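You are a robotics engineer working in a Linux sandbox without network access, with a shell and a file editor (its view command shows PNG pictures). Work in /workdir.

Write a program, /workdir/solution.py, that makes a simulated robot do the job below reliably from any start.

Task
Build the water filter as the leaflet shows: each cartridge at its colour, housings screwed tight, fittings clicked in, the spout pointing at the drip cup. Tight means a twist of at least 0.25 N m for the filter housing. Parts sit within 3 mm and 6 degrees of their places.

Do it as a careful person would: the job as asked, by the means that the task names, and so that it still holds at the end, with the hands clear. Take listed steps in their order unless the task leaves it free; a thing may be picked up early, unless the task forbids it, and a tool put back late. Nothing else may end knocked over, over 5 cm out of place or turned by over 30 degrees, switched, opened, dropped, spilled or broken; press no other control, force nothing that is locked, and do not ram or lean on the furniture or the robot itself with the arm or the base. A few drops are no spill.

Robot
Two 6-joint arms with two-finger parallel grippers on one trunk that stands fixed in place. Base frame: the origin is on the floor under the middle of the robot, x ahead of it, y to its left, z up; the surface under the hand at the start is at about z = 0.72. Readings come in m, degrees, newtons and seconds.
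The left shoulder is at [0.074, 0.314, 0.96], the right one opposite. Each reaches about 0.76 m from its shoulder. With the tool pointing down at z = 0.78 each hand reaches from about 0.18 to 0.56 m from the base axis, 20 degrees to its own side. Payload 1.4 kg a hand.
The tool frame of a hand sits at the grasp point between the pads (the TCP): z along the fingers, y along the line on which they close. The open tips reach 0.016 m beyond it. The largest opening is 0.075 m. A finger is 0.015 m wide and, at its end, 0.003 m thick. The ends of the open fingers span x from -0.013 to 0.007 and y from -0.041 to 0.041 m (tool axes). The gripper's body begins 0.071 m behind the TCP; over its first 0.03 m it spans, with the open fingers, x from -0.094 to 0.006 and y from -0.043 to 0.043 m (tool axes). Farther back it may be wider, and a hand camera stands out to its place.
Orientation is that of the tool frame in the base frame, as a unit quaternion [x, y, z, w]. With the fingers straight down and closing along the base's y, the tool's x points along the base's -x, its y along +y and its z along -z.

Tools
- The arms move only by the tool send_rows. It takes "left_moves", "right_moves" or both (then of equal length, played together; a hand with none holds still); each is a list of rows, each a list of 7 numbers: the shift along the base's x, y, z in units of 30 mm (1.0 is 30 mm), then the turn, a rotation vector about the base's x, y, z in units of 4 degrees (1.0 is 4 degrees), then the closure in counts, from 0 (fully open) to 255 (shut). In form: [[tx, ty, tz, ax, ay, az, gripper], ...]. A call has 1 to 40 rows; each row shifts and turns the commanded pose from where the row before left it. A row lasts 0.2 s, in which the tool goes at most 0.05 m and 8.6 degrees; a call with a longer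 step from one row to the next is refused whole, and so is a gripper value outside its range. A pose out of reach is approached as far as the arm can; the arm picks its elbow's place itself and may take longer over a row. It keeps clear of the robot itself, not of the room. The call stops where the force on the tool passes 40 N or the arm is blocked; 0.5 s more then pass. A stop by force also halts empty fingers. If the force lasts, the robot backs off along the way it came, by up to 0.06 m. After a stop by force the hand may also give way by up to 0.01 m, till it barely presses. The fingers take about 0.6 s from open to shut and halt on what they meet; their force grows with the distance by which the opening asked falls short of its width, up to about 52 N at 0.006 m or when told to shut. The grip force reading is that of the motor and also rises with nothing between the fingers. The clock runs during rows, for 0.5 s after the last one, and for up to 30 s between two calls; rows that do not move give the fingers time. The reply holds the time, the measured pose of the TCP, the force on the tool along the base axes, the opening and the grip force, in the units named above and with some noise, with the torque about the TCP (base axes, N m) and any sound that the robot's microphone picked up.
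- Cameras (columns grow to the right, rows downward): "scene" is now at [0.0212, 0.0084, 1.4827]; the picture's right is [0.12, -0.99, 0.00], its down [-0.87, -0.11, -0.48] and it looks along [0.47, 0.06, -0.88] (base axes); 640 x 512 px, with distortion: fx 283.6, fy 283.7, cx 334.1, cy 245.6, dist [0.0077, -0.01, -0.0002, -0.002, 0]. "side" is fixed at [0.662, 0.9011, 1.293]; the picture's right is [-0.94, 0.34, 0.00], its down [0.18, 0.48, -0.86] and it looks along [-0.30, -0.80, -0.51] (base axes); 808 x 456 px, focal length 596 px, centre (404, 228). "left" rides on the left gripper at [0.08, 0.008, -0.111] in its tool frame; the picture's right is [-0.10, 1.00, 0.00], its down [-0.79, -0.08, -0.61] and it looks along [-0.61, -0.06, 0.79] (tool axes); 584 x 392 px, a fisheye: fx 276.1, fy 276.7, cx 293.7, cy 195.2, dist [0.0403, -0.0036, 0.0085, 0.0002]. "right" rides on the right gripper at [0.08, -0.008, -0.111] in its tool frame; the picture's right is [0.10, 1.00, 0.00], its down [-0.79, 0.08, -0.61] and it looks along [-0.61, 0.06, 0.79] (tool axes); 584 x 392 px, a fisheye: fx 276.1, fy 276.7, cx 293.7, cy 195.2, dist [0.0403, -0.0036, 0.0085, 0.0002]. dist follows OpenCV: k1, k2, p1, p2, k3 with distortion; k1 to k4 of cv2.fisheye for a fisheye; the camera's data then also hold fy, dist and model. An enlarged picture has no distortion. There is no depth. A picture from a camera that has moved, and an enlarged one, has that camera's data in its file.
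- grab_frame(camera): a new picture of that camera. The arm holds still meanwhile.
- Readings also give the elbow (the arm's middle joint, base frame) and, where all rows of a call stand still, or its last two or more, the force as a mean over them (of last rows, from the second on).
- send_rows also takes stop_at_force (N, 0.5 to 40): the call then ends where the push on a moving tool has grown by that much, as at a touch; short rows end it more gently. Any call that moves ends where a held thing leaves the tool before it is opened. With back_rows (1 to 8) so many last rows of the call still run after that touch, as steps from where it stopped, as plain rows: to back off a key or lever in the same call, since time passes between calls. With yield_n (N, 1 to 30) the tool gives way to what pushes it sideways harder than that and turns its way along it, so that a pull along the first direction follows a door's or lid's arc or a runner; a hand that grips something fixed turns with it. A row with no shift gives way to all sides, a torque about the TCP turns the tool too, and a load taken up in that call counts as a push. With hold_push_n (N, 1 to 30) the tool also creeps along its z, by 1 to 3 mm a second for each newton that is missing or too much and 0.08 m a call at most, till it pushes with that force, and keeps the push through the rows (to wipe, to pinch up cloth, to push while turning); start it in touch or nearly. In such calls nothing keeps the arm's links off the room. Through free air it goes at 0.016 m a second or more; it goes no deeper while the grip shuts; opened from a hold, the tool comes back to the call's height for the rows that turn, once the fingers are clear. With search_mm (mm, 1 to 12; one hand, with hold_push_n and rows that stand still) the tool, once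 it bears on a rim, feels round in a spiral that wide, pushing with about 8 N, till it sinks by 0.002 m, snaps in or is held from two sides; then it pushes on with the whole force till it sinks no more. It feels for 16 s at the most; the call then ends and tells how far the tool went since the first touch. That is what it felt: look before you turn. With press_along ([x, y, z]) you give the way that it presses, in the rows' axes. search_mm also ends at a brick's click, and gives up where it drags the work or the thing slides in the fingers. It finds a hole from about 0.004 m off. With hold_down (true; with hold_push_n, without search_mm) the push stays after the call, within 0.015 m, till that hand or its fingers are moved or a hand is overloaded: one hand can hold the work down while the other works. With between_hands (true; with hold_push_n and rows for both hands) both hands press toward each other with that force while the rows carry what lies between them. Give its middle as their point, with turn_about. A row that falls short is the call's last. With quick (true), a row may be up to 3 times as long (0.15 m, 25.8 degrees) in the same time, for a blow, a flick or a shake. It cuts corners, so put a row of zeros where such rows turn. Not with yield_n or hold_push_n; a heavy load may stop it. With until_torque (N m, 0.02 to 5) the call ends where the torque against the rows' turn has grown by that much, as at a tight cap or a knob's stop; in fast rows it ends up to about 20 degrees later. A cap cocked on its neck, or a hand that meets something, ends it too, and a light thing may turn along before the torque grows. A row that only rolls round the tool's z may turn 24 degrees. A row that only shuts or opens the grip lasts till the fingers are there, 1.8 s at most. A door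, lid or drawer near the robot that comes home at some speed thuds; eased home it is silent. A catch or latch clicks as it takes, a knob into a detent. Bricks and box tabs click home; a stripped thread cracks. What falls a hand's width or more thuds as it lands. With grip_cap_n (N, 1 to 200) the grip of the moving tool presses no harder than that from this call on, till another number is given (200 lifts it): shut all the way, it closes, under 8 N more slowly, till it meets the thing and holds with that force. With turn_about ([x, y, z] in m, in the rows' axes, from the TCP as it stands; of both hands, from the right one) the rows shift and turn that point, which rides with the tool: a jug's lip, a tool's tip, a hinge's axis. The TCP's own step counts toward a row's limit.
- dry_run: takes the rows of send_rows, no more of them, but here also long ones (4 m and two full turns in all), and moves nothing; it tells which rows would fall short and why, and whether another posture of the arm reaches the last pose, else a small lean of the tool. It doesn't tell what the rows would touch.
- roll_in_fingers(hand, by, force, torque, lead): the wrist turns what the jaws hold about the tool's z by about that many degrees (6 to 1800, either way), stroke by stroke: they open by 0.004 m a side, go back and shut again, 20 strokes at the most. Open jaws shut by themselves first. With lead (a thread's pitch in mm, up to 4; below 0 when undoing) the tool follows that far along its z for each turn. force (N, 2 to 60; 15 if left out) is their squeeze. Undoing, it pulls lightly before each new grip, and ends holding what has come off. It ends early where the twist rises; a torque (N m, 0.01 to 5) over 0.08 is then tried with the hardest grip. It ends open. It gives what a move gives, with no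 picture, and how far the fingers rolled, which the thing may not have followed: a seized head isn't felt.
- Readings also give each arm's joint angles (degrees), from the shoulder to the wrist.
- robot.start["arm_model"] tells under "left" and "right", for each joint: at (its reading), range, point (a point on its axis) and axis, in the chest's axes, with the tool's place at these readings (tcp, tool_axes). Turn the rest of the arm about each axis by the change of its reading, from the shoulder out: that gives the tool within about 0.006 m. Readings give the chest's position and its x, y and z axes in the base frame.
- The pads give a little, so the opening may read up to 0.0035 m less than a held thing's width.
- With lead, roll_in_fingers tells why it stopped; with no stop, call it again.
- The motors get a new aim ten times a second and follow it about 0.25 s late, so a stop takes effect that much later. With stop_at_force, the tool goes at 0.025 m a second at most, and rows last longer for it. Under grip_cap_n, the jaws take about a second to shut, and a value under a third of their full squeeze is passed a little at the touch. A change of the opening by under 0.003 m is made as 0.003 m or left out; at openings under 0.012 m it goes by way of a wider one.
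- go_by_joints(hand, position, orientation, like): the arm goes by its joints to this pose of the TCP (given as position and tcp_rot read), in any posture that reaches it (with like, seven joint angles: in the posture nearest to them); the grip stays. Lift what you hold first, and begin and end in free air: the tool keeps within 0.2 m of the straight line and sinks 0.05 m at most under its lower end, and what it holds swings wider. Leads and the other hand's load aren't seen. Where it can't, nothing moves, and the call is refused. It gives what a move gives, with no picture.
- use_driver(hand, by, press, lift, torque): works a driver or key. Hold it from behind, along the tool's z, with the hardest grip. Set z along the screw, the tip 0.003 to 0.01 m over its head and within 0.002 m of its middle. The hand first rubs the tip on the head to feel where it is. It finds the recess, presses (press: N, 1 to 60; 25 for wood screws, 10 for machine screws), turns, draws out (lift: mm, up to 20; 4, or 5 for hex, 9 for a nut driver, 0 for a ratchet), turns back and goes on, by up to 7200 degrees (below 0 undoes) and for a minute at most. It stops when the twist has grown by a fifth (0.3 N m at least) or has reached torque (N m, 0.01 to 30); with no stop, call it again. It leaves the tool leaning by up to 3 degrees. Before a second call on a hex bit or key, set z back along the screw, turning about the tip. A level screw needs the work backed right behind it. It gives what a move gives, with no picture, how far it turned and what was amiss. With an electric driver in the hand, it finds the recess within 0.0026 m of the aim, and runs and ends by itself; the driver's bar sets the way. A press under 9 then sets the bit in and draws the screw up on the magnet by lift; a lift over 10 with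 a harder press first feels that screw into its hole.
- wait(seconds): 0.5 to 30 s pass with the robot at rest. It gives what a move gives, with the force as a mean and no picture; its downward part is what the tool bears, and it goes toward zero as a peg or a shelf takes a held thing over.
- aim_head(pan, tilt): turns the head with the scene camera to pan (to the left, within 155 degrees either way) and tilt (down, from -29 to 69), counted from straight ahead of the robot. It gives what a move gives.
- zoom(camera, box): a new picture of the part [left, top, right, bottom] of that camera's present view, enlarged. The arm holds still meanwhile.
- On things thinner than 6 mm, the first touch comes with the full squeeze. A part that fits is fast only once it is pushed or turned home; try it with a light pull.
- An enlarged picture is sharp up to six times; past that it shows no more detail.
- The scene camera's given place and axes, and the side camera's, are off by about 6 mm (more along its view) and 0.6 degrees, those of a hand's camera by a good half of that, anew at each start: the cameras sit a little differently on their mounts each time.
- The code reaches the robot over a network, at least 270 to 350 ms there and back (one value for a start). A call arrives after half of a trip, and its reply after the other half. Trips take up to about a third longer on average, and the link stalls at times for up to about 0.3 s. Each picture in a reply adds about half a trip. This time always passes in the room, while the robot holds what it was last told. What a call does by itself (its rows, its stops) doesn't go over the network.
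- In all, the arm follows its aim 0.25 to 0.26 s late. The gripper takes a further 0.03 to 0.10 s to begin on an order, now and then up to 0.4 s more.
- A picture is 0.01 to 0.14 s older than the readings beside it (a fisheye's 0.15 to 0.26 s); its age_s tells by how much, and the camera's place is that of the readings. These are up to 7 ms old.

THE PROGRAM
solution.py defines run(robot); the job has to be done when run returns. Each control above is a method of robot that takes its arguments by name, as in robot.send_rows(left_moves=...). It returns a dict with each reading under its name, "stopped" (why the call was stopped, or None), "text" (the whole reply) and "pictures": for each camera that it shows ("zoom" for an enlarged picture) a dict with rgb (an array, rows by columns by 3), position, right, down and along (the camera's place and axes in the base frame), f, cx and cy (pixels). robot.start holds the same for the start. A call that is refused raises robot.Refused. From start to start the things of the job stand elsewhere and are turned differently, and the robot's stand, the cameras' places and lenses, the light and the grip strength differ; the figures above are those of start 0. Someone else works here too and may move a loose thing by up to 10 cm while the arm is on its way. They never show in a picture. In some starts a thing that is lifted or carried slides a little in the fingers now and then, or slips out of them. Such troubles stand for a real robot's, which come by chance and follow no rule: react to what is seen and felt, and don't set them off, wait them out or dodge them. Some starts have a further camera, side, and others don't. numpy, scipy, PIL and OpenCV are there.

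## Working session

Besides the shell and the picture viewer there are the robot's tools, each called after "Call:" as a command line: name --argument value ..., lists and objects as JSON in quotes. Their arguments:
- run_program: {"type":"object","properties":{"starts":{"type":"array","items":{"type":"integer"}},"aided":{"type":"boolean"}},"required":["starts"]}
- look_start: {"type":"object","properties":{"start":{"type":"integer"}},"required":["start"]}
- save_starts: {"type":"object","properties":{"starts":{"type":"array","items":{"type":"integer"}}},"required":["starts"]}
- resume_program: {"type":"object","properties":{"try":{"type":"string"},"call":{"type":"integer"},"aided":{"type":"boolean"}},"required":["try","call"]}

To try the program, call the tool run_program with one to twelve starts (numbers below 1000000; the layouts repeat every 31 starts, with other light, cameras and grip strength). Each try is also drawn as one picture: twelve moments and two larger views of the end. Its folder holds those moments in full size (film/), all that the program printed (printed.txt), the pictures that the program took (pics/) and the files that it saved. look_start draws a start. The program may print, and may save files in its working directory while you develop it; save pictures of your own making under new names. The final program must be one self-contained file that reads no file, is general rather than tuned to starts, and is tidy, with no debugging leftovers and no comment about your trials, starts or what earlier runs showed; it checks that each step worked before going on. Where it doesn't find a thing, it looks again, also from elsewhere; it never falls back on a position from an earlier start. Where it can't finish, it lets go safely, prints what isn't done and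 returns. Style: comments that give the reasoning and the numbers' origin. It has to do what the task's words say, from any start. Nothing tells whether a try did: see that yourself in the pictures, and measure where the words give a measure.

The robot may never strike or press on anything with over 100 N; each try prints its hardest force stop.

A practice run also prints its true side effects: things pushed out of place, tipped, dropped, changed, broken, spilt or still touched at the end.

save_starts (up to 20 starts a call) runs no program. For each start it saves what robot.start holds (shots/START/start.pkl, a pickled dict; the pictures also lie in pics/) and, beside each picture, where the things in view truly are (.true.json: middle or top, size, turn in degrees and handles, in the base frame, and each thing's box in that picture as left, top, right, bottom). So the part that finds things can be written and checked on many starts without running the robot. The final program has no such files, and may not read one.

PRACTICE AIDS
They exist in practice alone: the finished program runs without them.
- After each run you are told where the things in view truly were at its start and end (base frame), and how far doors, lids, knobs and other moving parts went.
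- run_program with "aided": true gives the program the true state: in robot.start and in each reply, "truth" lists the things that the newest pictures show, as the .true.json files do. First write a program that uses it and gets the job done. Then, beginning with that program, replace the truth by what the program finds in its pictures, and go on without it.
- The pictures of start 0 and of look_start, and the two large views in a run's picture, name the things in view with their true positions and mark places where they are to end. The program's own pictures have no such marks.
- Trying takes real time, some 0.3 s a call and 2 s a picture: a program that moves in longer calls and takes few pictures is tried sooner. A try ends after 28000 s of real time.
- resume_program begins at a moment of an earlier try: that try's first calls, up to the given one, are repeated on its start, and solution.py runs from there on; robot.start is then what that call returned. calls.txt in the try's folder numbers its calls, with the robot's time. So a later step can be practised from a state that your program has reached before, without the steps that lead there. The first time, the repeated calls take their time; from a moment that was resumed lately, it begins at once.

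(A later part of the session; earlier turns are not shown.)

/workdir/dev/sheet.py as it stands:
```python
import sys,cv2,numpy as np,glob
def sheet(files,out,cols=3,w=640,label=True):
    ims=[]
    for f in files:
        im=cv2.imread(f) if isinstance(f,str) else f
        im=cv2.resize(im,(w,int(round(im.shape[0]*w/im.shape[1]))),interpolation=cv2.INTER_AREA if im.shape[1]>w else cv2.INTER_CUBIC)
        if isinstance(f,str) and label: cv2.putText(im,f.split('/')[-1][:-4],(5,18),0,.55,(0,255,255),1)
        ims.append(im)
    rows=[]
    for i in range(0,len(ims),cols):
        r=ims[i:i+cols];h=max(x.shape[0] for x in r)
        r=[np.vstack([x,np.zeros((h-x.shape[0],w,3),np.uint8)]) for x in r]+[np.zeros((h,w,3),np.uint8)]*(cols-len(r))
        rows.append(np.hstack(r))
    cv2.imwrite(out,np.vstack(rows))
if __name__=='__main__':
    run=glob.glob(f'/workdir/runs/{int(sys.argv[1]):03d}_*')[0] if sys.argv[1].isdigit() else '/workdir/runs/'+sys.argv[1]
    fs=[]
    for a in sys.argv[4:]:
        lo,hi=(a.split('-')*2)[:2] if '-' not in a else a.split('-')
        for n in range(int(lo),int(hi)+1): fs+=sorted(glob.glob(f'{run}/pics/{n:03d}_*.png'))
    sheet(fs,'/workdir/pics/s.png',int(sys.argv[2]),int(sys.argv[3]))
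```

Call:
run_program --starts '[0,1,2,3,9,11,12,13,15,16,19,23]' --aided true

```text
start 0: the program ran to its end; ended at 337 s after 168 calls; force stops 0; side effects: none; picture: runs/012_start0/film.png
truly, at the start (base frame, m): water filter base middle [0.483, 0.079, 0.75], turned -94.0 degrees; seal ring middle [0.312, 0.158, 0.734], turned -81.0 degrees; sediment cartridge middle [0.304, 0.233, 0.777], turned 176.0 degrees; spacer disc middle [0.322, -0.364, 0.725], turned -51.0 degrees; seal ring middle [0.326, 0.071, 0.734], turned -81.0 degrees; carbon cartridge middle [0.484, 0.269, 0.777], turned -87.0 degrees; spacer disc middle [0.408, -0.328, 0.725], turned 30.0 degrees; seal ring middle [0.339, -0.015, 0.734], turned -81.0 degrees; ceramic cartridge middle [0.578, 0.317, 0.777], turned 89.0 degrees; spacer disc middle [0.502, -0.12, 0.725], turned 43.0 degrees; drip cup middle [0.264, -0.138, 0.73], turned -113.0 degrees; drip grid middle [0.282, 0.417, 0.733], turned 81.0 degrees; filter housing middle [0.355, 0.361, 0.785], turned -84.0 degrees; filter housing middle [0.463, 0.343, 0.785], turned -71.0 degrees; filter housing middle [0.663, 0.407, 0.748], turned -4.0 degrees; inlet nipple middle [0.606, -0.161, 0.73], turned 82.0 degrees
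truly, at the end (base frame, m): water filter base middle [0.483, 0.079, 0.75], turned -94.0 degrees; seal ring middle [0.312, 0.158, 0.734], turned -81.0 degrees; sediment cartridge middle [0.304, 0.233, 0.777], turned 176.0 degrees; spacer disc middle [0.322, -0.364, 0.725], turned -51.0 degrees; seal ring middle [0.326, 0.071, 0.734], turned -81.0 degrees; carbon cartridge middle [0.484, 0.269, 0.777], turned -87.0 degrees; spacer disc middle [0.408, -0.328, 0.725], turned 30.0 degrees; seal ring middle [0.339, -0.015, 0.734], turned -81.0 degrees; ceramic cartridge middle [0.578, 0.317, 0.777], turned 89.0 degrees; spacer disc middle [0.502, -0.12, 0.725], turned 43.0 degrees; drip cup middle [0.264, -0.138, 0.73], turned -113.0 degrees; drip grid middle [0.282, 0.417, 0.733], turned 81.0 degrees; filter housing middle [0.355, 0.361, 0.785], turned -84.0 degrees; filter housing middle [0.463, 0.343, 0.785], turned -71.0 degrees; filter housing middle [0.663, 0.407, 0.748], turned -4.0 degrees; inlet nipple middle [0.606, -0.161, 0.73], turned 82.0 degrees
ring out of reach

start 1: the program ran to its end; ended at 128 s after 84 calls; force stops 0; side effects: none; picture: runs/012_start1/film.png
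truly, at the start (base frame, m): water filter base middle [0.418, 0.067, 0.75], turned -96.0 degrees; seal ring middle [0.215, 0.198, 0.734], turned -92.0 degrees; sediment cartridge middle [0.262, 0.275, 0.777], turned -156.0 degrees; spacer disc middle [0.254, -0.339, 0.725], turned 115.0 degrees; seal ring middle [0.212, 0.11, 0.734], turned -92.0 degrees; carbon cartridge middle [0.425, 0.289, 0.777], turned -6.0 degrees; spacer disc middle [0.517, -0.28, 0.725], turned -169.0 degrees; seal ring middle [0.21, 0.022, 0.734], turned -92.0 degrees; ceramic cartridge middle [0.605, 0.36, 0.777], turned -22.0 degrees; spacer disc middle [0.26, -0.259, 0.725], turned -177.0 degrees; drip cup middle [0.263, -0.082, 0.73], turned -63.0 degrees; drip grid middle [0.332, 0.346, 0.733], turned 8.0 degrees; filter housing middle [0.276, 0.451, 0.748], turned 134.0 degrees; filter housing middle [0.5, 0.264, 0.785], turned -84.0 degrees; filter housing middle [0.479, 0.426, 0.748], turned 38.0 degrees; inlet nipple middle [0.493, -0.258, 0.73], turned -42.0 degrees
truly, at the end (base frame, m): water filter base middle [0.418, 0.067, 0.75], turned -96.0 degrees; seal ring middle [0.215, 0.198, 0.734], turned -92.0 degrees; sediment cartridge middle [0.262, 0.275, 0.777], turned -156.0 degrees; spacer disc middle [0.254, -0.339, 0.725], turned 115.0 degrees; seal ring middle [0.212, 0.11, 0.734], turned -92.0 degrees; carbon cartridge middle [0.425, 0.289, 0.777], turned -6.0 degrees; spacer disc middle [0.517, -0.28, 0.725], turned -169.0 degrees; seal ring middle [0.21, 0.022, 0.734], turned -92.0 degrees; ceramic cartridge middle [0.605, 0.36, 0.777], turned -22.0 degrees; spacer disc middle [0.26, -0.259, 0.725], turned -177.0 degrees; drip cup middle [0.263, -0.082,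 0.73], turned -63.0 degrees; drip grid middle [0.332, 0.346, 0.733], turned 8.0 degrees; filter housing middle [0.276, 0.451, 0.748], turned 134.0 degrees; filter housing middle [0.5, 0.264, 0.785], turned -84.0 degrees; filter housing middle [0.479, 0.426, 0.748], turned 38.0 degrees; inlet nipple middle [0.493, -0.258, 0.73], turned -42.0 degrees
out of reach

start 2: the program ran to its end; ended at 126 s after 84 calls; force stops 0; side effects: none; picture: runs/012_start2/film.png
truly, at the start (base frame, m): water filter base middle [0.451, 0.015, 0.75], turned -96.0 degrees; seal ring middle [0.301, 0.149, 0.734], turned -87.0 degrees; sediment cartridge middle [0.374, 0.21, 0.777], turned -75.0 degrees; spacer disc middle [0.622, -0.33, 0.725], turned 48.0 degrees; seal ring middle [0.306, 0.061, 0.734], turned -87.0 degrees; carbon cartridge middle [0.498, 0.208, 0.777], turned -128.0 degrees; spacer disc middle [0.432, -0.18, 0.725], turned 27.0 degrees; seal ring middle [0.311, -0.027, 0.734], turned -87.0 degrees; ceramic cartridge middle [0.603, 0.232, 0.777], turned 171.0 degrees; spacer disc middle [0.479, -0.399, 0.725], turned 135.0 degrees; drip cup middle [0.289, -0.192, 0.73], turned -129.0 degrees; drip grid middle [0.283, 0.254, 0.733], turned -97.0 degrees; filter housing middle [0.296, 0.381, 0.748], turned 133.0 degrees; filter housing middle [0.431, 0.346, 0.748], turned -101.0 degrees; filter housing middle [0.57, 0.324, 0.748], turned -153.0 degrees; inlet nipple middle [0.522, -0.404, 0.73], turned -20.0 degrees
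truly, at the end (base frame, m): water filter base middle [0.451, 0.015, 0.75], turned -96.0 degrees; seal ring middle [0.301, 0.149, 0.734], turned -87.0 degrees; sediment cartridge middle [0.374, 0.21, 0.777], turned -75.0 degrees; spacer disc middle [0.622, -0.33, 0.725], turned 48.0 degrees; seal ring middle [0.306, 0.061, 0.734], turned -87.0 degrees; carbon cartridge middle [0.498, 0.208, 0.777], turned -128.0 degrees; spacer disc middle [0.432, -0.18, 0.725], turned 27.0 degrees; seal ring middle [0.311, -0.027, 0.734], turned -87.0 degrees; ceramic cartridge middle [0.603, 0.232, 0.777], turned 171.0 degrees; spacer disc middle [0.479, -0.399, 0.725], turned 135.0 degrees; drip cup middle [0.289, -0.192, 0.73], turned -129.0 degrees; drip grid middle [0.283, 0.254, 0.733], turned -97.0 degrees; filter housing middle [0.296, 0.381, 0.748], turned 133.0 degrees; filter housing middle [0.431, 0.346, 0.748], turned -101.0 degrees; filter housing middle [0.57, 0.324, 0.748], turned -153.0 degrees; inlet nipple middle [0.522, -0.404, 0.73], turned -20.0 degrees
out of reach

start 3: the program ran to its end; ended at 127 s after 84 calls; force stops 0; side effects: none; picture: runs/012_start3/film.png
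truly, at the start (base frame, m): water filter base middle [0.414, 0.078, 0.75], turned -88.0 degrees; seal ring middle [0.277, 0.137, 0.734], turned -93.0 degrees; sediment cartridge middle [0.216, 0.225, 0.777], turned -150.0 degrees; spacer disc middle [0.27, -0.328, 0.725], turned -170.0 degrees; seal ring middle [0.273, 0.049, 0.734], turned -93.0 degrees; carbon cartridge middle [0.381, 0.27, 0.777], turned -85.0 degrees; spacer disc middle [0.482, -0.107, 0.725], turned 1.0 degrees; seal ring middle [0.268, -0.039, 0.734], turned -93.0 degrees; ceramic cartridge middle [0.466, 0.266, 0.777], turned -45.0 degrees; spacer disc middle [0.499, -0.314, 0.725], turned -93.0 degrees; drip cup middle [0.232, -0.133, 0.73], turned -86.0 degrees; drip grid middle [0.251, 0.347, 0.733], turned 177.0 degrees; filter housing middle [0.276, 0.451, 0.748], turned 171.0 degrees; filter housing middle [0.417, 0.376, 0.748], turned -81.0 degrees; filter housing middle [0.556, 0.358, 0.748], turned -108.0 degrees; inlet nipple middle [0.345, -0.134, 0.73], turned 48.0 degrees
truly, at the end (base frame, m): water filter base middle [0.414, 0.078, 0.75], turned -88.0 degrees; seal ring middle [0.277, 0.137, 0.734], turned -93.0 degrees; sediment cartridge middle [0.216, 0.225, 0.777], turned -150.0 degrees; spacer disc middle [0.27, -0.328, 0.725], turned -170.0 degrees; seal ring middle [0.273, 0.049, 0.734], turned -93.0 degrees; carbon cartridge middle [0.381, 0.27, 0.777], turned -85.0 degrees; spacer disc middle [0.482, -0.107, 0.725], turned 1.0 degrees; seal ring middle [0.268, -0.039, 0.734], turned -93.0 degrees; ceramic cartridge middle [0.466, 0.266, 0.777], turned -45.0 degrees; spacer disc middle [0.499, -0.314, 0.725], turned -93.0 degrees; drip cup middle [0.232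, -0.133, 0.73], turned -86.0 degrees; drip grid middle [0.251, 0.347, 0.733], turned 177.0 degrees; filter housing middle [0.276, 0.451, 0.748], turned 171.0 degrees; filter housing middle [0.417, 0.376, 0.748], turned -81.0 degrees; filter housing middle [0.556, 0.358, 0.748], turned -108.0 degrees; inlet nipple middle [0.345, -0.134, 0.73], turned 48.0 degrees
out of reach
out of reach

start 9: the program ran to its end; ended at 122 s after 84 calls; force stops 0; side effects: none; picture: runs/012_start9/film.png
truly, at the start (base frame, m): water filter base middle [0.461, -0.053, 0.75], turned 90.0 degrees; seal ring middle [0.291, 0.042, 0.734], turned -87.0 degrees; sediment cartridge middle [0.265, 0.234, 0.777], turned -89.0 degrees; spacer disc middle [0.313, -0.474, 0.725], turned -103.0 degrees; seal ring middle [0.295, -0.046, 0.734], turned -87.0 degrees; carbon cartridge middle [0.47, 0.143, 0.777], turned -89.0 degrees; spacer disc middle [0.551, -0.469, 0.725], turned 85.0 degrees; seal ring middle [0.3, -0.133, 0.734], turned -87.0 degrees; ceramic cartridge middle [0.541, 0.19, 0.777], turned -67.0 degrees; spacer disc middle [0.683, -0.35, 0.725], turned 134.0 degrees; drip cup middle [0.267, -0.249, 0.73], turned -83.0 degrees; drip grid middle [0.298, 0.159, 0.733], turned -163.0 degrees; filter housing middle [0.298, 0.361, 0.748], turned 80.0 degrees; filter housing middle [0.415, 0.228, 0.785], turned -58.0 degrees; filter housing middle [0.577, 0.299, 0.748], turned -155.0 degrees; inlet nipple middle [0.358, -0.495, 0.73], turned -9.0 degrees
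truly, at the end (base frame, m): water filter base middle [0.461, -0.053, 0.75], turned 90.0 degrees; seal ring middle [0.291, 0.042, 0.734], turned -87.0 degrees; sediment cartridge middle [0.265, 0.234, 0.777], turned -89.0 degrees; spacer disc middle [0.313, -0.474, 0.725], turned -103.0 degrees; seal ring middle [0.295, -0.046, 0.734], turned -87.0 degrees; carbon cartridge middle [0.47, 0.143, 0.777], turned -89.0 degrees; spacer disc middle [0.551, -0.469, 0.725], turned 85.0 degrees; seal ring middle [0.3, -0.133, 0.734], turned -87.0 degrees; ceramic cartridge middle [0.541, 0.19, 0.777], turned -67.0 degrees; spacer disc middle [0.683, -0.35, 0.725], turned 134.0 degrees; drip cup middle [0.267, -0.249, 0.73], turned -83.0 degrees; drip grid middle [0.298, 0.159, 0.733], turned -163.0 degrees; filter housing middle [0.298, 0.361, 0.748], turned 80.0 degrees; filter housing middle [0.415, 0.228, 0.785], turned -58.0 degrees; filter housing middle [0.577, 0.299, 0.748], turned -155.0 degrees; inlet nipple middle [0.358, -0.495, 0.73], turned -9.0 degrees

start 11: the program ran to its end; ended at 120 s after 84 calls; force stops 0; side effects: none; picture: runs/012_start11/film.png
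truly, at the start (base frame, m): water filter base middle [0.463, 0.017, 0.75], turned -90.0 degrees; seal ring middle [0.321, 0.141, 0.734], turned -99.0 degrees; sediment cartridge middle [0.394, 0.23, 0.777], turned -38.0 degrees; spacer disc middle [0.405, -0.195, 0.725], turned -79.0 degrees; seal ring middle [0.306, 0.054, 0.734], turned -99.0 degrees; carbon cartridge middle [0.514, 0.249, 0.777], turned 21.0 degrees; spacer disc middle [0.508, -0.215, 0.725], turned -167.0 degrees; seal ring middle [0.292, -0.033, 0.734], turned -99.0 degrees; ceramic cartridge middle [0.584, 0.264, 0.777], turned 152.0 degrees; spacer disc middle [0.561, -0.304, 0.725], turned 168.0 degrees; drip cup middle [0.307, -0.162, 0.73], turned -92.0 degrees; drip grid middle [0.305, 0.255, 0.733], turned 178.0 degrees; filter housing middle [0.334, 0.381, 0.748], turned -158.0 degrees; filter housing middle [0.479, 0.38, 0.748], turned -130.0 degrees; filter housing middle [0.628, 0.362, 0.748], turned -40.0 degrees; inlet nipple middle [0.517, -0.303, 0.732], turned -120.0 degrees
truly, at the end (base frame, m): water filter base middle [0.463, 0.017, 0.75], turned -90.0 degrees; seal ring middle [0.321, 0.141, 0.734], turned -99.0 degrees; sediment cartridge middle [0.394, 0.23, 0.777], turned -38.0 degrees; spacer disc middle [0.405, -0.195, 0.725], turned -79.0 degrees; seal ring middle [0.306, 0.054, 0.734], turned -99.0 degrees; carbon cartridge middle [0.514, 0.249, 0.777], turned 21.0 degrees; spacer disc middle [0.508, -0.215, 0.725], turned -167.0 degrees; seal ring middle [0.292, -0.033, 0.734], turned -99.0 degrees; ceramic cartridge middle [0.584, 0.264, 0.777], turned 152.0 degrees; spacer disc middle [0.561, -0.304, 0.725], turned 168.0 degrees; drip cup middle [0.307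, -0.162, 0.73], turned -92.0 degrees; drip grid middle [0.305, 0.255, 0.733], turned 178.0 degrees; filter housing middle [0.334, 0.381, 0.748], turned -158.0 degrees; filter housing middle [0.479, 0.38, 0.748], turned -130.0 degrees; filter housing middle [0.628, 0.362, 0.748], turned -40.0 degrees; inlet nipple middle [0.517, -0.303, 0.732], turned -120.0 degrees

start 12: the program ran to its end; ended at 124 s after 84 calls; force stops 0; side effects: none; picture: runs/012_start12/film.png
truly, at the start (base frame, m): water filter base middle [0.487, -0.012, 0.75], turned 92.0 degrees; seal ring middle [0.282, 0.09, 0.734], turned -93.0 degrees; sediment cartridge middle [0.354, 0.269, 0.777], turned 175.0 degrees; spacer disc middle [0.358, -0.035, 0.725], turned -81.0 degrees; seal ring middle [0.277, 0.003, 0.734], turned -93.0 degrees; carbon cartridge middle [0.376, 0.194, 0.777], turned -165.0 degrees; spacer disc middle [0.656, -0.336, 0.725], turned 103.0 degrees; seal ring middle [0.272, -0.085, 0.734], turned -93.0 degrees; ceramic cartridge middle [0.48, 0.184, 0.777], turned -3.0 degrees; spacer disc middle [0.47, -0.223, 0.725], turned 120.0 degrees; drip cup middle [0.324, -0.189, 0.73], turned 173.0 degrees; drip grid middle [0.277, 0.205, 0.733], turned -121.0 degrees; filter housing middle [0.302, 0.391, 0.748], turned 99.0 degrees; filter housing middle [0.443, 0.305, 0.785], turned -90.0 degrees; filter housing middle [0.535, 0.308, 0.748], turned 11.0 degrees; inlet nipple middle [0.452, -0.38, 0.73], turned 158.0 degrees
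truly, at the end (base frame, m): water filter base middle [0.487, -0.012, 0.75], turned 92.0 degrees; seal ring middle [0.282, 0.09, 0.734], turned -93.0 degrees; sediment cartridge middle [0.354, 0.269, 0.777], turned 175.0 degrees; spacer disc middle [0.358, -0.035, 0.725], turned -81.0 degrees; seal ring middle [0.277, 0.003, 0.734], turned -93.0 degrees; carbon cartridge middle [0.376, 0.194, 0.777], turned -165.0 degrees; spacer disc middle [0.656, -0.336, 0.725], turned 103.0 degrees; seal ring middle [0.272, -0.085, 0.734], turned -93.0 degrees; ceramic cartridge middle [0.48, 0.184, 0.777], turned -3.0 degrees; spacer disc middle [0.47, -0.223, 0.725], turned 120.0 degrees; drip cup middle [0.324, -0.189, 0.73], turned 173.0 degrees; drip grid middle [0.277, 0.205, 0.733], turned -121.0 degrees; filter housing middle [0.302, 0.391, 0.748], turned 99.0 degrees; filter housing middle [0.443, 0.305, 0.785], turned -90.0 degrees; filter housing middle [0.535, 0.308, 0.748], turned 11.0 degrees; inlet nipple middle [0.452, -0.38, 0.73], turned 158.0 degrees

start 13: the program ran to its end; ended at 114 s after 84 calls; force stops 0; side effects: none; picture: runs/012_start13/film.png
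truly, at the start (base frame, m): water filter base middle [0.413, -0.031, 0.75], turned -82.0 degrees; seal ring middle [0.218, 0.054, 0.734], turned -80.0 degrees; sediment cartridge middle [0.321, 0.212, 0.777], turned 31.0 degrees; spacer disc middle [0.202, -0.355, 0.725], turned 9.0 degrees; seal ring middle [0.233, -0.033, 0.734], turned -80.0 degrees; carbon cartridge middle [0.462, 0.227, 0.777], turned 70.0 degrees; spacer disc middle [0.503, -0.458, 0.725], turned -56.0 degrees; seal ring middle [0.249, -0.119, 0.734], turned -80.0 degrees; ceramic cartridge middle [0.583, 0.242, 0.777], turned 74.0 degrees; spacer disc middle [0.523, -0.31, 0.725], turned -86.0 degrees; drip cup middle [0.216, -0.218, 0.73], turned 6.0 degrees; drip grid middle [0.227, 0.182, 0.733], turned 84.0 degrees; filter housing middle [0.27, 0.309, 0.748], turned 163.0 degrees; filter housing middle [0.397, 0.339, 0.748], turned 33.0 degrees; filter housing middle [0.529, 0.342, 0.748], turned 152.0 degrees; inlet nipple middle [0.329, -0.198, 0.73], turned 171.0 degrees
truly, at the end (base frame, m): water filter base middle [0.413, -0.031, 0.75], turned -82.0 degrees; seal ring middle [0.218, 0.054, 0.734], turned -80.0 degrees; sediment cartridge middle [0.321, 0.212, 0.777], turned 31.0 degrees; spacer disc middle [0.202, -0.355, 0.725], turned 9.0 degrees; seal ring middle [0.233, -0.033, 0.734], turned -80.0 degrees; carbon cartridge middle [0.462, 0.227, 0.777], turned 70.0 degrees; spacer disc middle [0.503, -0.458, 0.725], turned -56.0 degrees; seal ring middle [0.249, -0.119, 0.734], turned -80.0 degrees; ceramic cartridge middle [0.583, 0.242, 0.777], turned 74.0 degrees; spacer disc middle [0.523, -0.31, 0.725], turned -86.0 degrees; drip cup middle [0.216, -0.218,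 0.73], turned 6.0 degrees; drip grid middle [0.227, 0.182, 0.733], turned 84.0 degrees; filter housing middle [0.27, 0.309, 0.748], turned 163.0 degrees; filter housing middle [0.397, 0.339, 0.748], turned 33.0 degrees; filter housing middle [0.529, 0.342, 0.748], turned 152.0 degrees; inlet nipple middle [0.329, -0.198, 0.73], turned 171.0 degrees

start 15: the program ran to its end; ended at 121 s after 84 calls; force stops 0; side effects: none; picture: runs/012_start15/film.png
truly, at the start (base frame, m): water filter base middle [0.485, 0.077, 0.75], turned -95.0 degrees; seal ring middle [0.301, 0.159, 0.734], turned -89.0 degrees; sediment cartridge middle [0.338, 0.234, 0.777], turned 100.0 degrees; spacer disc middle [0.281, -0.341, 0.725], turned -46.0 degrees; seal ring middle [0.302, 0.071, 0.734], turned -89.0 degrees; carbon cartridge middle [0.384, 0.308, 0.777], turned -140.0 degrees; spacer disc middle [0.501, -0.354, 0.725], turned -146.0 degrees; seal ring middle [0.303, -0.017, 0.734], turned -89.0 degrees; ceramic cartridge middle [0.56, 0.303, 0.777], turned 37.0 degrees; spacer disc middle [0.486, -0.114, 0.725], turned -87.0 degrees; drip cup middle [0.364, -0.135, 0.73], turned -3.0 degrees; drip grid middle [0.27, 0.343, 0.733], turned 150.0 degrees; filter housing middle [0.366, 0.425, 0.748], turned 80.0 degrees; filter housing middle [0.461, 0.39, 0.785], turned -100.0 degrees; filter housing middle [0.684, 0.355, 0.748], turned -58.0 degrees; inlet nipple middle [0.228, -0.038, 0.73], turned -152.0 degrees
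truly, at the end (base frame, m): water filter base middle [0.485, 0.077, 0.75], turned -95.0 degrees; seal ring middle [0.301, 0.159, 0.734], turned -89.0 degrees; sediment cartridge middle [0.338, 0.234, 0.777], turned 100.0 degrees; spacer disc middle [0.281, -0.341, 0.725], turned -46.0 degrees; seal ring middle [0.302, 0.071, 0.734], turned -89.0 degrees; carbon cartridge middle [0.384, 0.308, 0.777], turned -140.0 degrees; spacer disc middle [0.501, -0.354, 0.725], turned -146.0 degrees; seal ring middle [0.303, -0.017, 0.734], turned -89.0 degrees; ceramic cartridge middle [0.56, 0.303, 0.777], turned 37.0 degrees; spacer disc middle [0.486, -0.114, 0.725], turned -87.0 degrees; drip cup middle [0.364, -0.135, 0.73], turned -3.0 degrees; drip grid middle [0.27, 0.343, 0.733], turned 150.0 degrees; filter housing middle [0.366, 0.425, 0.748], turned 80.0 degrees; filter housing middle [0.461, 0.39, 0.785], turned -100.0 degrees; filter housing middle [0.684, 0.355, 0.748], turned -58.0 degrees; inlet nipple middle [0.228, -0.038, 0.73], turned -152.0 degrees

start 16: the program ran to its end; ended at 120 s after 84 calls; force stops 0; side effects: none; picture: runs/012_start16/film.png
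truly, at the start (base frame, m): water filter base middle [0.456, 0.07, 0.75], turned 76.0 degrees; seal ring middle [0.291, 0.156, 0.734], turned -98.0 degrees; sediment cartridge middle [0.36, 0.262, 0.777], turned -94.0 degrees; spacer disc middle [0.515, -0.164, 0.725], turned -152.0 degrees; seal ring middle [0.28, 0.068, 0.734], turned -98.0 degrees; carbon cartridge middle [0.449, 0.288, 0.777], turned 149.0 degrees; spacer disc middle [0.358, -0.343, 0.725], turned -116.0 degrees; seal ring middle [0.268, -0.019, 0.734], turned -98.0 degrees; ceramic cartridge middle [0.66, 0.32, 0.777], turned 15.0 degrees; spacer disc middle [0.273, -0.293, 0.725], turned -92.0 degrees; drip cup middle [0.303, -0.147, 0.73], turned -108.0 degrees; drip grid middle [0.277, 0.293, 0.733], turned -91.0 degrees; filter housing middle [0.359, 0.374, 0.748], turned 94.0 degrees; filter housing middle [0.529, 0.32, 0.785], turned -88.0 degrees; filter housing middle [0.52, 0.433, 0.748], turned 28.0 degrees; inlet nipple middle [0.543, -0.235, 0.73], turned 79.0 degrees
truly, at the end (base frame, m): water filter base middle [0.456, 0.07, 0.75], turned 76.0 degrees; seal ring middle [0.291, 0.156, 0.734], turned -98.0 degrees; sediment cartridge middle [0.36, 0.262, 0.777], turned -94.0 degrees; spacer disc middle [0.515, -0.164, 0.725], turned -152.0 degrees; seal ring middle [0.28, 0.068, 0.734], turned -98.0 degrees; carbon cartridge middle [0.449, 0.288, 0.777], turned 149.0 degrees; spacer disc middle [0.358, -0.343, 0.725], turned -116.0 degrees; seal ring middle [0.268, -0.019, 0.734], turned -98.0 degrees; ceramic cartridge middle [0.66, 0.32, 0.777], turned 15.0 degrees; spacer disc middle [0.273, -0.293, 0.725], turned -92.0 degrees; drip cup middle [0.303, -0.147, 0.73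], turned -108.0 degrees; drip grid middle [0.277, 0.293, 0.733], turned -91.0 degrees; filter housing middle [0.359, 0.374, 0.748], turned 94.0 degrees; filter housing middle [0.529, 0.32, 0.785], turned -88.0 degrees; filter housing middle [0.52, 0.433, 0.748], turned 28.0 degrees; inlet nipple middle [0.543, -0.235, 0.73], turned 79.0 degrees

start 19: the program ran to its end; ended at 127 s after 84 calls; force stops 0; side effects: none; picture: runs/012_start19/film.png
truly, at the start (base frame, m): water filter base middle [0.439, 0.046, 0.75], turned -93.0 degrees; seal ring middle [0.282, 0.108, 0.734], turned -84.0 degrees; sediment cartridge middle [0.337, 0.242, 0.777], turned 95.0 degrees; spacer disc middle [0.241, -0.296, 0.725], turned 151.0 degrees; seal ring middle [0.291, 0.02, 0.734], turned -84.0 degrees; carbon cartridge middle [0.393, 0.26, 0.777], turned -90.0 degrees; spacer disc middle [0.358, -0.161, 0.725], turned -110.0 degrees; seal ring middle [0.299, -0.067, 0.734], turned -84.0 degrees; ceramic cartridge middle [0.49, 0.25, 0.777], turned 163.0 degrees; spacer disc middle [0.548, -0.283, 0.725], turned 48.0 degrees; drip cup middle [0.22, -0.167, 0.73], turned 35.0 degrees; drip grid middle [0.206, 0.324, 0.733], turned -13.0 degrees; filter housing middle [0.304, 0.324, 0.748], turned 65.0 degrees; filter housing middle [0.4, 0.325, 0.785], turned -89.0 degrees; filter housing middle [0.595, 0.371, 0.748], turned -50.0 degrees; inlet nipple middle [0.186, 0.004, 0.73], turned -127.0 degrees
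truly, at the end (base frame, m): water filter base middle [0.439, 0.046, 0.75], turned -93.0 degrees; seal ring middle [0.282, 0.108, 0.734], turned -84.0 degrees; sediment cartridge middle [0.337, 0.242, 0.777], turned 95.0 degrees; spacer disc middle [0.241, -0.296, 0.725], turned 151.0 degrees; seal ring middle [0.291, 0.02, 0.734], turned -84.0 degrees; carbon cartridge middle [0.393, 0.26, 0.777], turned -90.0 degrees; spacer disc middle [0.358, -0.161, 0.725], turned -110.0 degrees; seal ring middle [0.299, -0.067, 0.734], turned -84.0 degrees; ceramic cartridge middle [0.49, 0.25, 0.777], turned 163.0 degrees; spacer disc middle [0.548, -0.283, 0.725], turned 48.0 degrees; drip cup middle [0.22, -0.167, 0.73], turned 35.0 degrees; drip grid middle [0.206, 0.324, 0.733], turned -13.0 degrees; filter housing middle [0.304, 0.324, 0.748], turned 65.0 degrees; filter housing middle [0.4, 0.325, 0.785], turned -89.0 degrees; filter housing middle [0.595, 0.371, 0.748], turned -50.0 degrees; inlet nipple middle [0.186, 0.004, 0.73], turned -127.0 degrees

start 23: the program ran to its end; ended at 125 s after 84 calls; force stops 0; side effects: none; picture: runs/012_start23/film.png
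truly, at the start (base frame, m): water filter base middle [0.428, 0.017, 0.75], turned -88.0 degrees; seal ring middle [0.286, 0.092, 0.734], turned -100.0 degrees; sediment cartridge middle [0.286, 0.25, 0.777], turned -95.0 degrees; spacer disc middle [0.458, -0.183, 0.725], turned 46.0 degrees; seal ring middle [0.27, 0.005, 0.734], turned -100.0 degrees; carbon cartridge middle [0.396, 0.202, 0.777], turned 32.0 degrees; spacer disc middle [0.618, -0.323, 0.725], turned -166.0 degrees; seal ring middle [0.254, -0.081, 0.734], turned -100.0 degrees; ceramic cartridge middle [0.465, 0.224, 0.777], turned -85.0 degrees; spacer disc middle [0.541, -0.268, 0.725], turned 13.0 degrees; drip cup middle [0.238, -0.185, 0.73], turned -90.0 degrees; drip grid middle [0.219, 0.174, 0.733], turned -7.0 degrees; filter housing middle [0.397, 0.377, 0.748], turned 14.0 degrees; filter housing middle [0.464, 0.296, 0.785], turned -84.0 degrees; filter housing middle [0.554, 0.364, 0.748], turned 100.0 degrees; inlet nipple middle [0.177, -0.264, 0.73], turned 41.0 degrees
truly, at the end (base frame, m): water filter base middle [0.428, 0.017, 0.75], turned -88.0 degrees; seal ring middle [0.286, 0.092, 0.734], turned -100.0 degrees; sediment cartridge middle [0.286, 0.25, 0.777], turned -95.0 degrees; spacer disc middle [0.458, -0.183, 0.725], turned 46.0 degrees; seal ring middle [0.27, 0.005, 0.734], turned -100.0 degrees; carbon cartridge middle [0.396, 0.202, 0.777], turned 32.0 degrees; spacer disc middle [0.618, -0.323, 0.725], turned -166.0 degrees; seal ring middle [0.254, -0.081, 0.734], turned -100.0 degrees; ceramic cartridge middle [0.465, 0.224, 0.777], turned -85.0 degrees; spacer disc middle [0.541, -0.268, 0.725], turned 13.0 degrees; drip cup middle [0.238,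 -0.185, 0.73], turned -90.0 degrees; drip grid middle [0.219, 0.174, 0.733], turned -7.0 degrees; filter housing middle [0.397, 0.377, 0.748], turned 14.0 degrees; filter housing middle [0.464, 0.296, 0.785], turned -84.0 degrees; filter housing middle [0.554, 0.364, 0.748], turned 100.0 degrees; inlet nipple middle [0.177, -0.264, 0.73], turned 41.0 degrees
```

```bash
cd /workdir && cat > /tmp/a.py <<'E'
import sys;sys.path[:0]=['/workdir/dev']
from util import *
L=pickle.load(open('runs/012_start%s/log.pkl'%sys.argv[1],'rb'))
sheet([v['pic']['rgb'][...,::-1].copy() for v in L[sys.argv[2]]],'pics/s.png',int(sys.argv[3]),int(sys.argv[4]))
print([(v['hand'][0],v.get('k',v.get('name')),round(v['pic']['f'])) for v in L[sys.argv[2]]])
E
python3 /tmp/a.py 9 views 5 380
```

```text
[('l', 0, 478), ('l', 0, 478), ('l', 1, 478), ('l', 1, 478), ('l', 2, 478), ('l', 2, 478), ('l', 3, 478), ('l', 3, 478), ('l', 4, 478), ('l', 4, 478), ('r', 0, 478), ('r', 0, 478), ('r', 1, 478), ('r', 1, 478), ('r', 2, 478), ('r', 2, 478), ('r', 3, 478), ('r', 3, 478), ('r', 4, 478), ('r', 4, 478)]
```

View /workdir/pics/s.png

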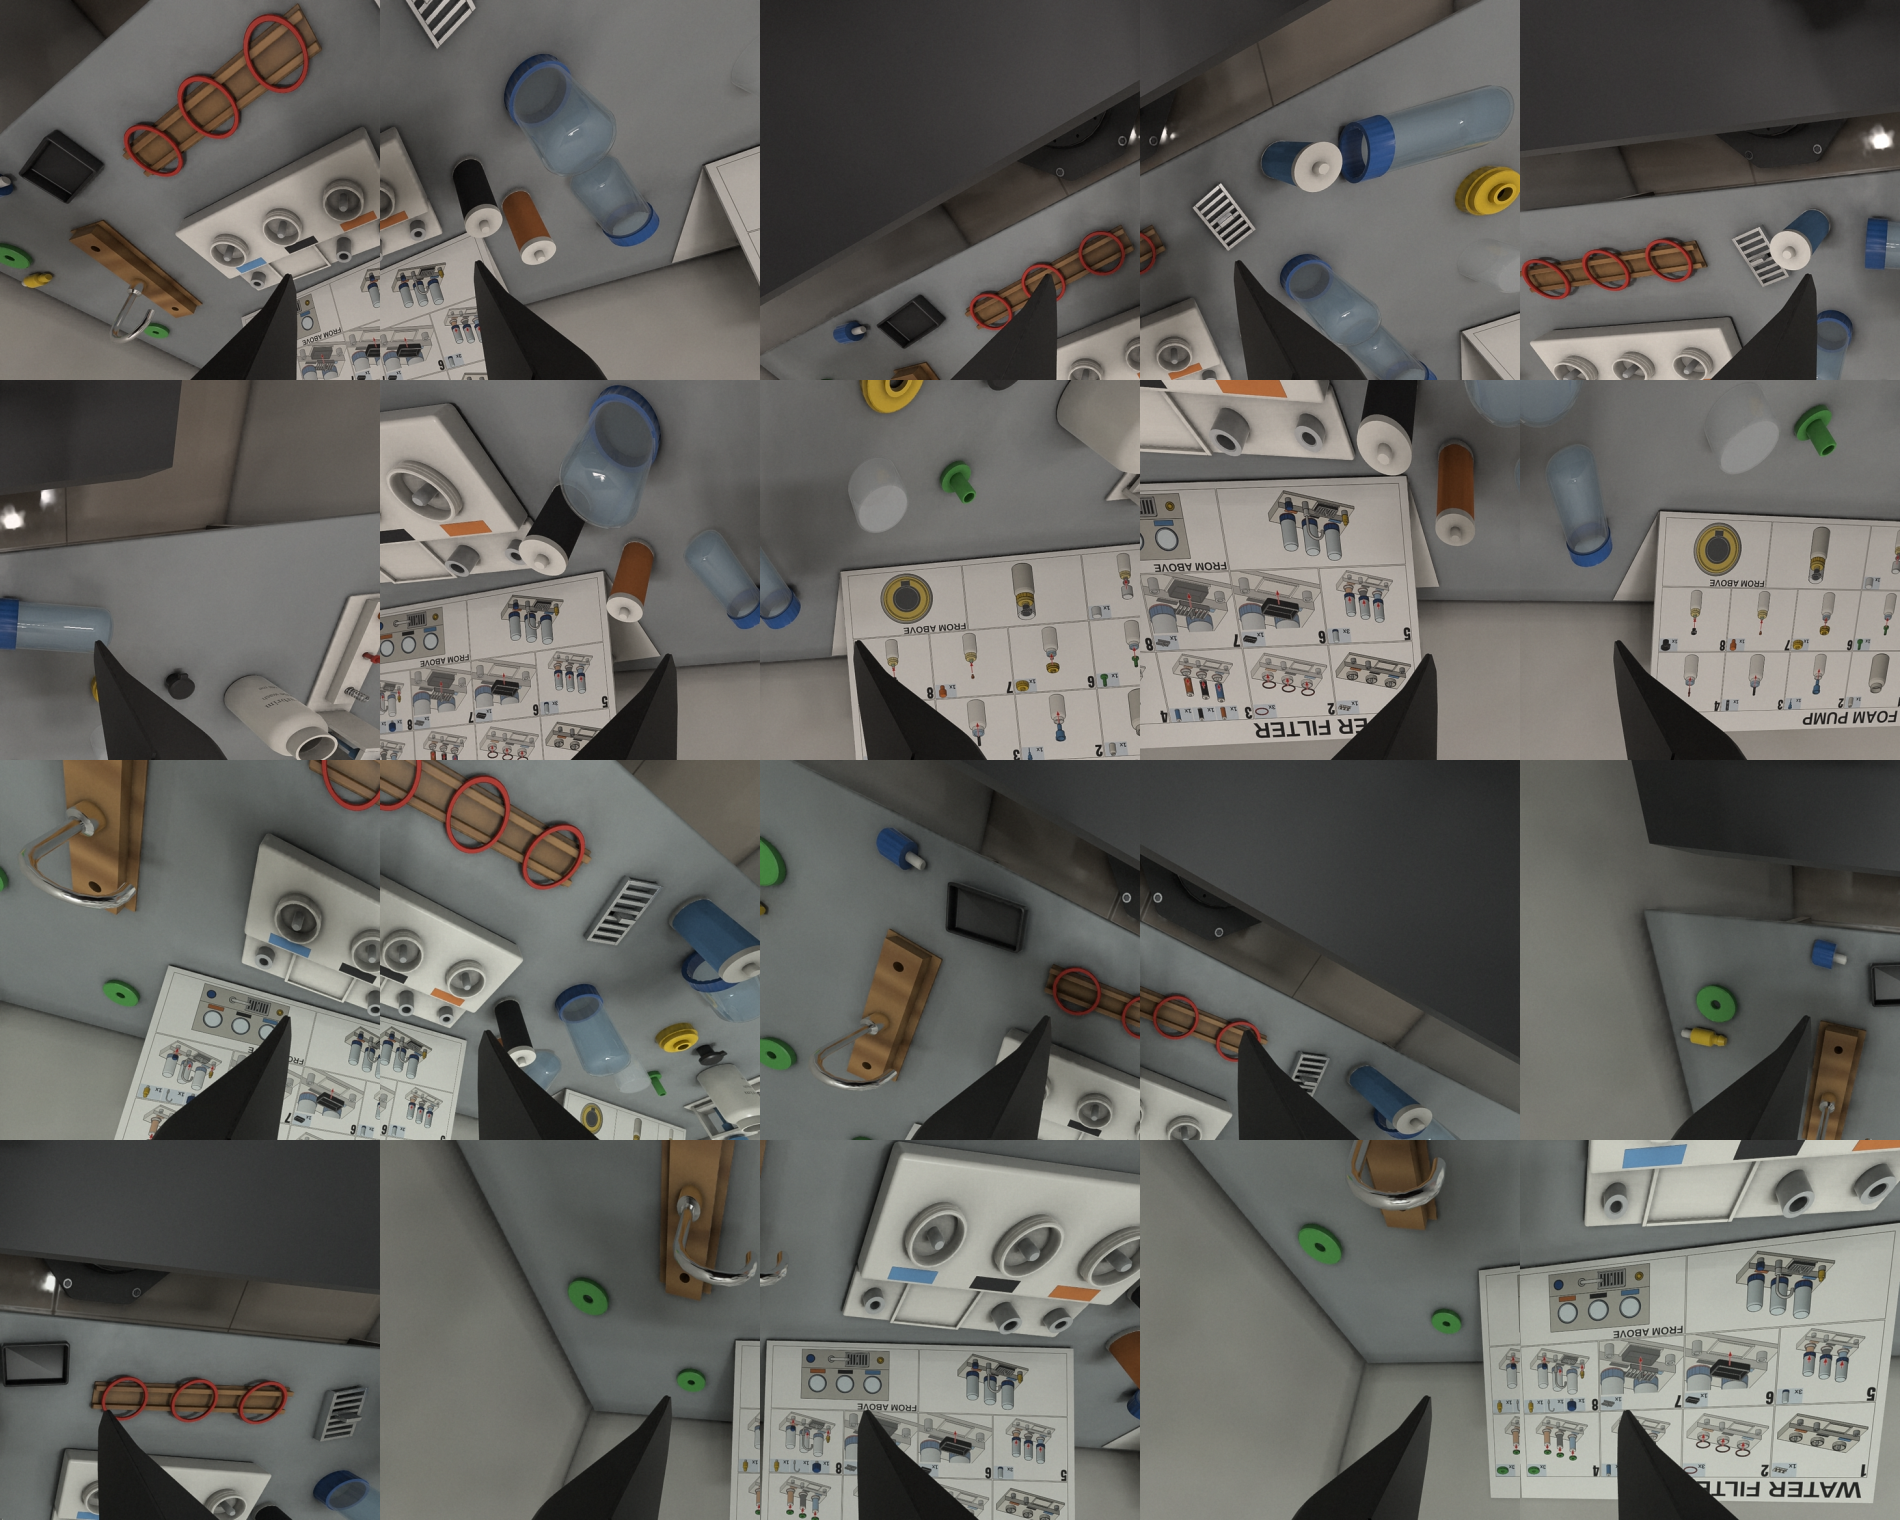

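```bash
cd /workdir && python3 /tmp/a.py 0 close 7 280
```

```text
[('l', 'grid', 972), ('l', 'grid', 1369), ('l', 'grid', 1436), ('l', 'sed', 692), ('l', 'sed', 810), ('l', 'sed', 906), ('l', 'carbon', 984), ('l', 'carbon', 1137), ('l', 'carbon', 1369), ('l', 'hstand', 560), ('l', 'hstand', 1101), ('l', 'hstand', 619), ('l', 'hlie', 688), ('l', 'hlie', 749), ('l', 'hlie', 791), ('l', 'ring', 1290), ('l', 'ring', 1130), ('l', 'ring', 1500), ('l', 'leaflet', 290), ('l', 'leaflet', 296), ('l', 'leaflet', 221), ('r', 'cup', 1257), ('r', 'cup', 829), ('r', 'cup', 1552), ('r', 'rack', 490), ('r', 'rack', 442), ('r', 'rack', 418), ('r', 'disc', 1594), ('r', 'disc', 1468), ('r', 'disc', 1598), ('r', 'nipple', 1594), ('r', 'nipple', 1564), ('r', 'nipple', 1596), ('r', 'knob', 1022), ('r', 'knob', 1600), ('r', 'knob', 1589), ('r', 'spout', 670), ('r', 'spout', 820), ('r', 'spout', 501), ('r', 'frame', 1168), ('r', 'frame', 1598), ('r', 'frame', 1312)]
```

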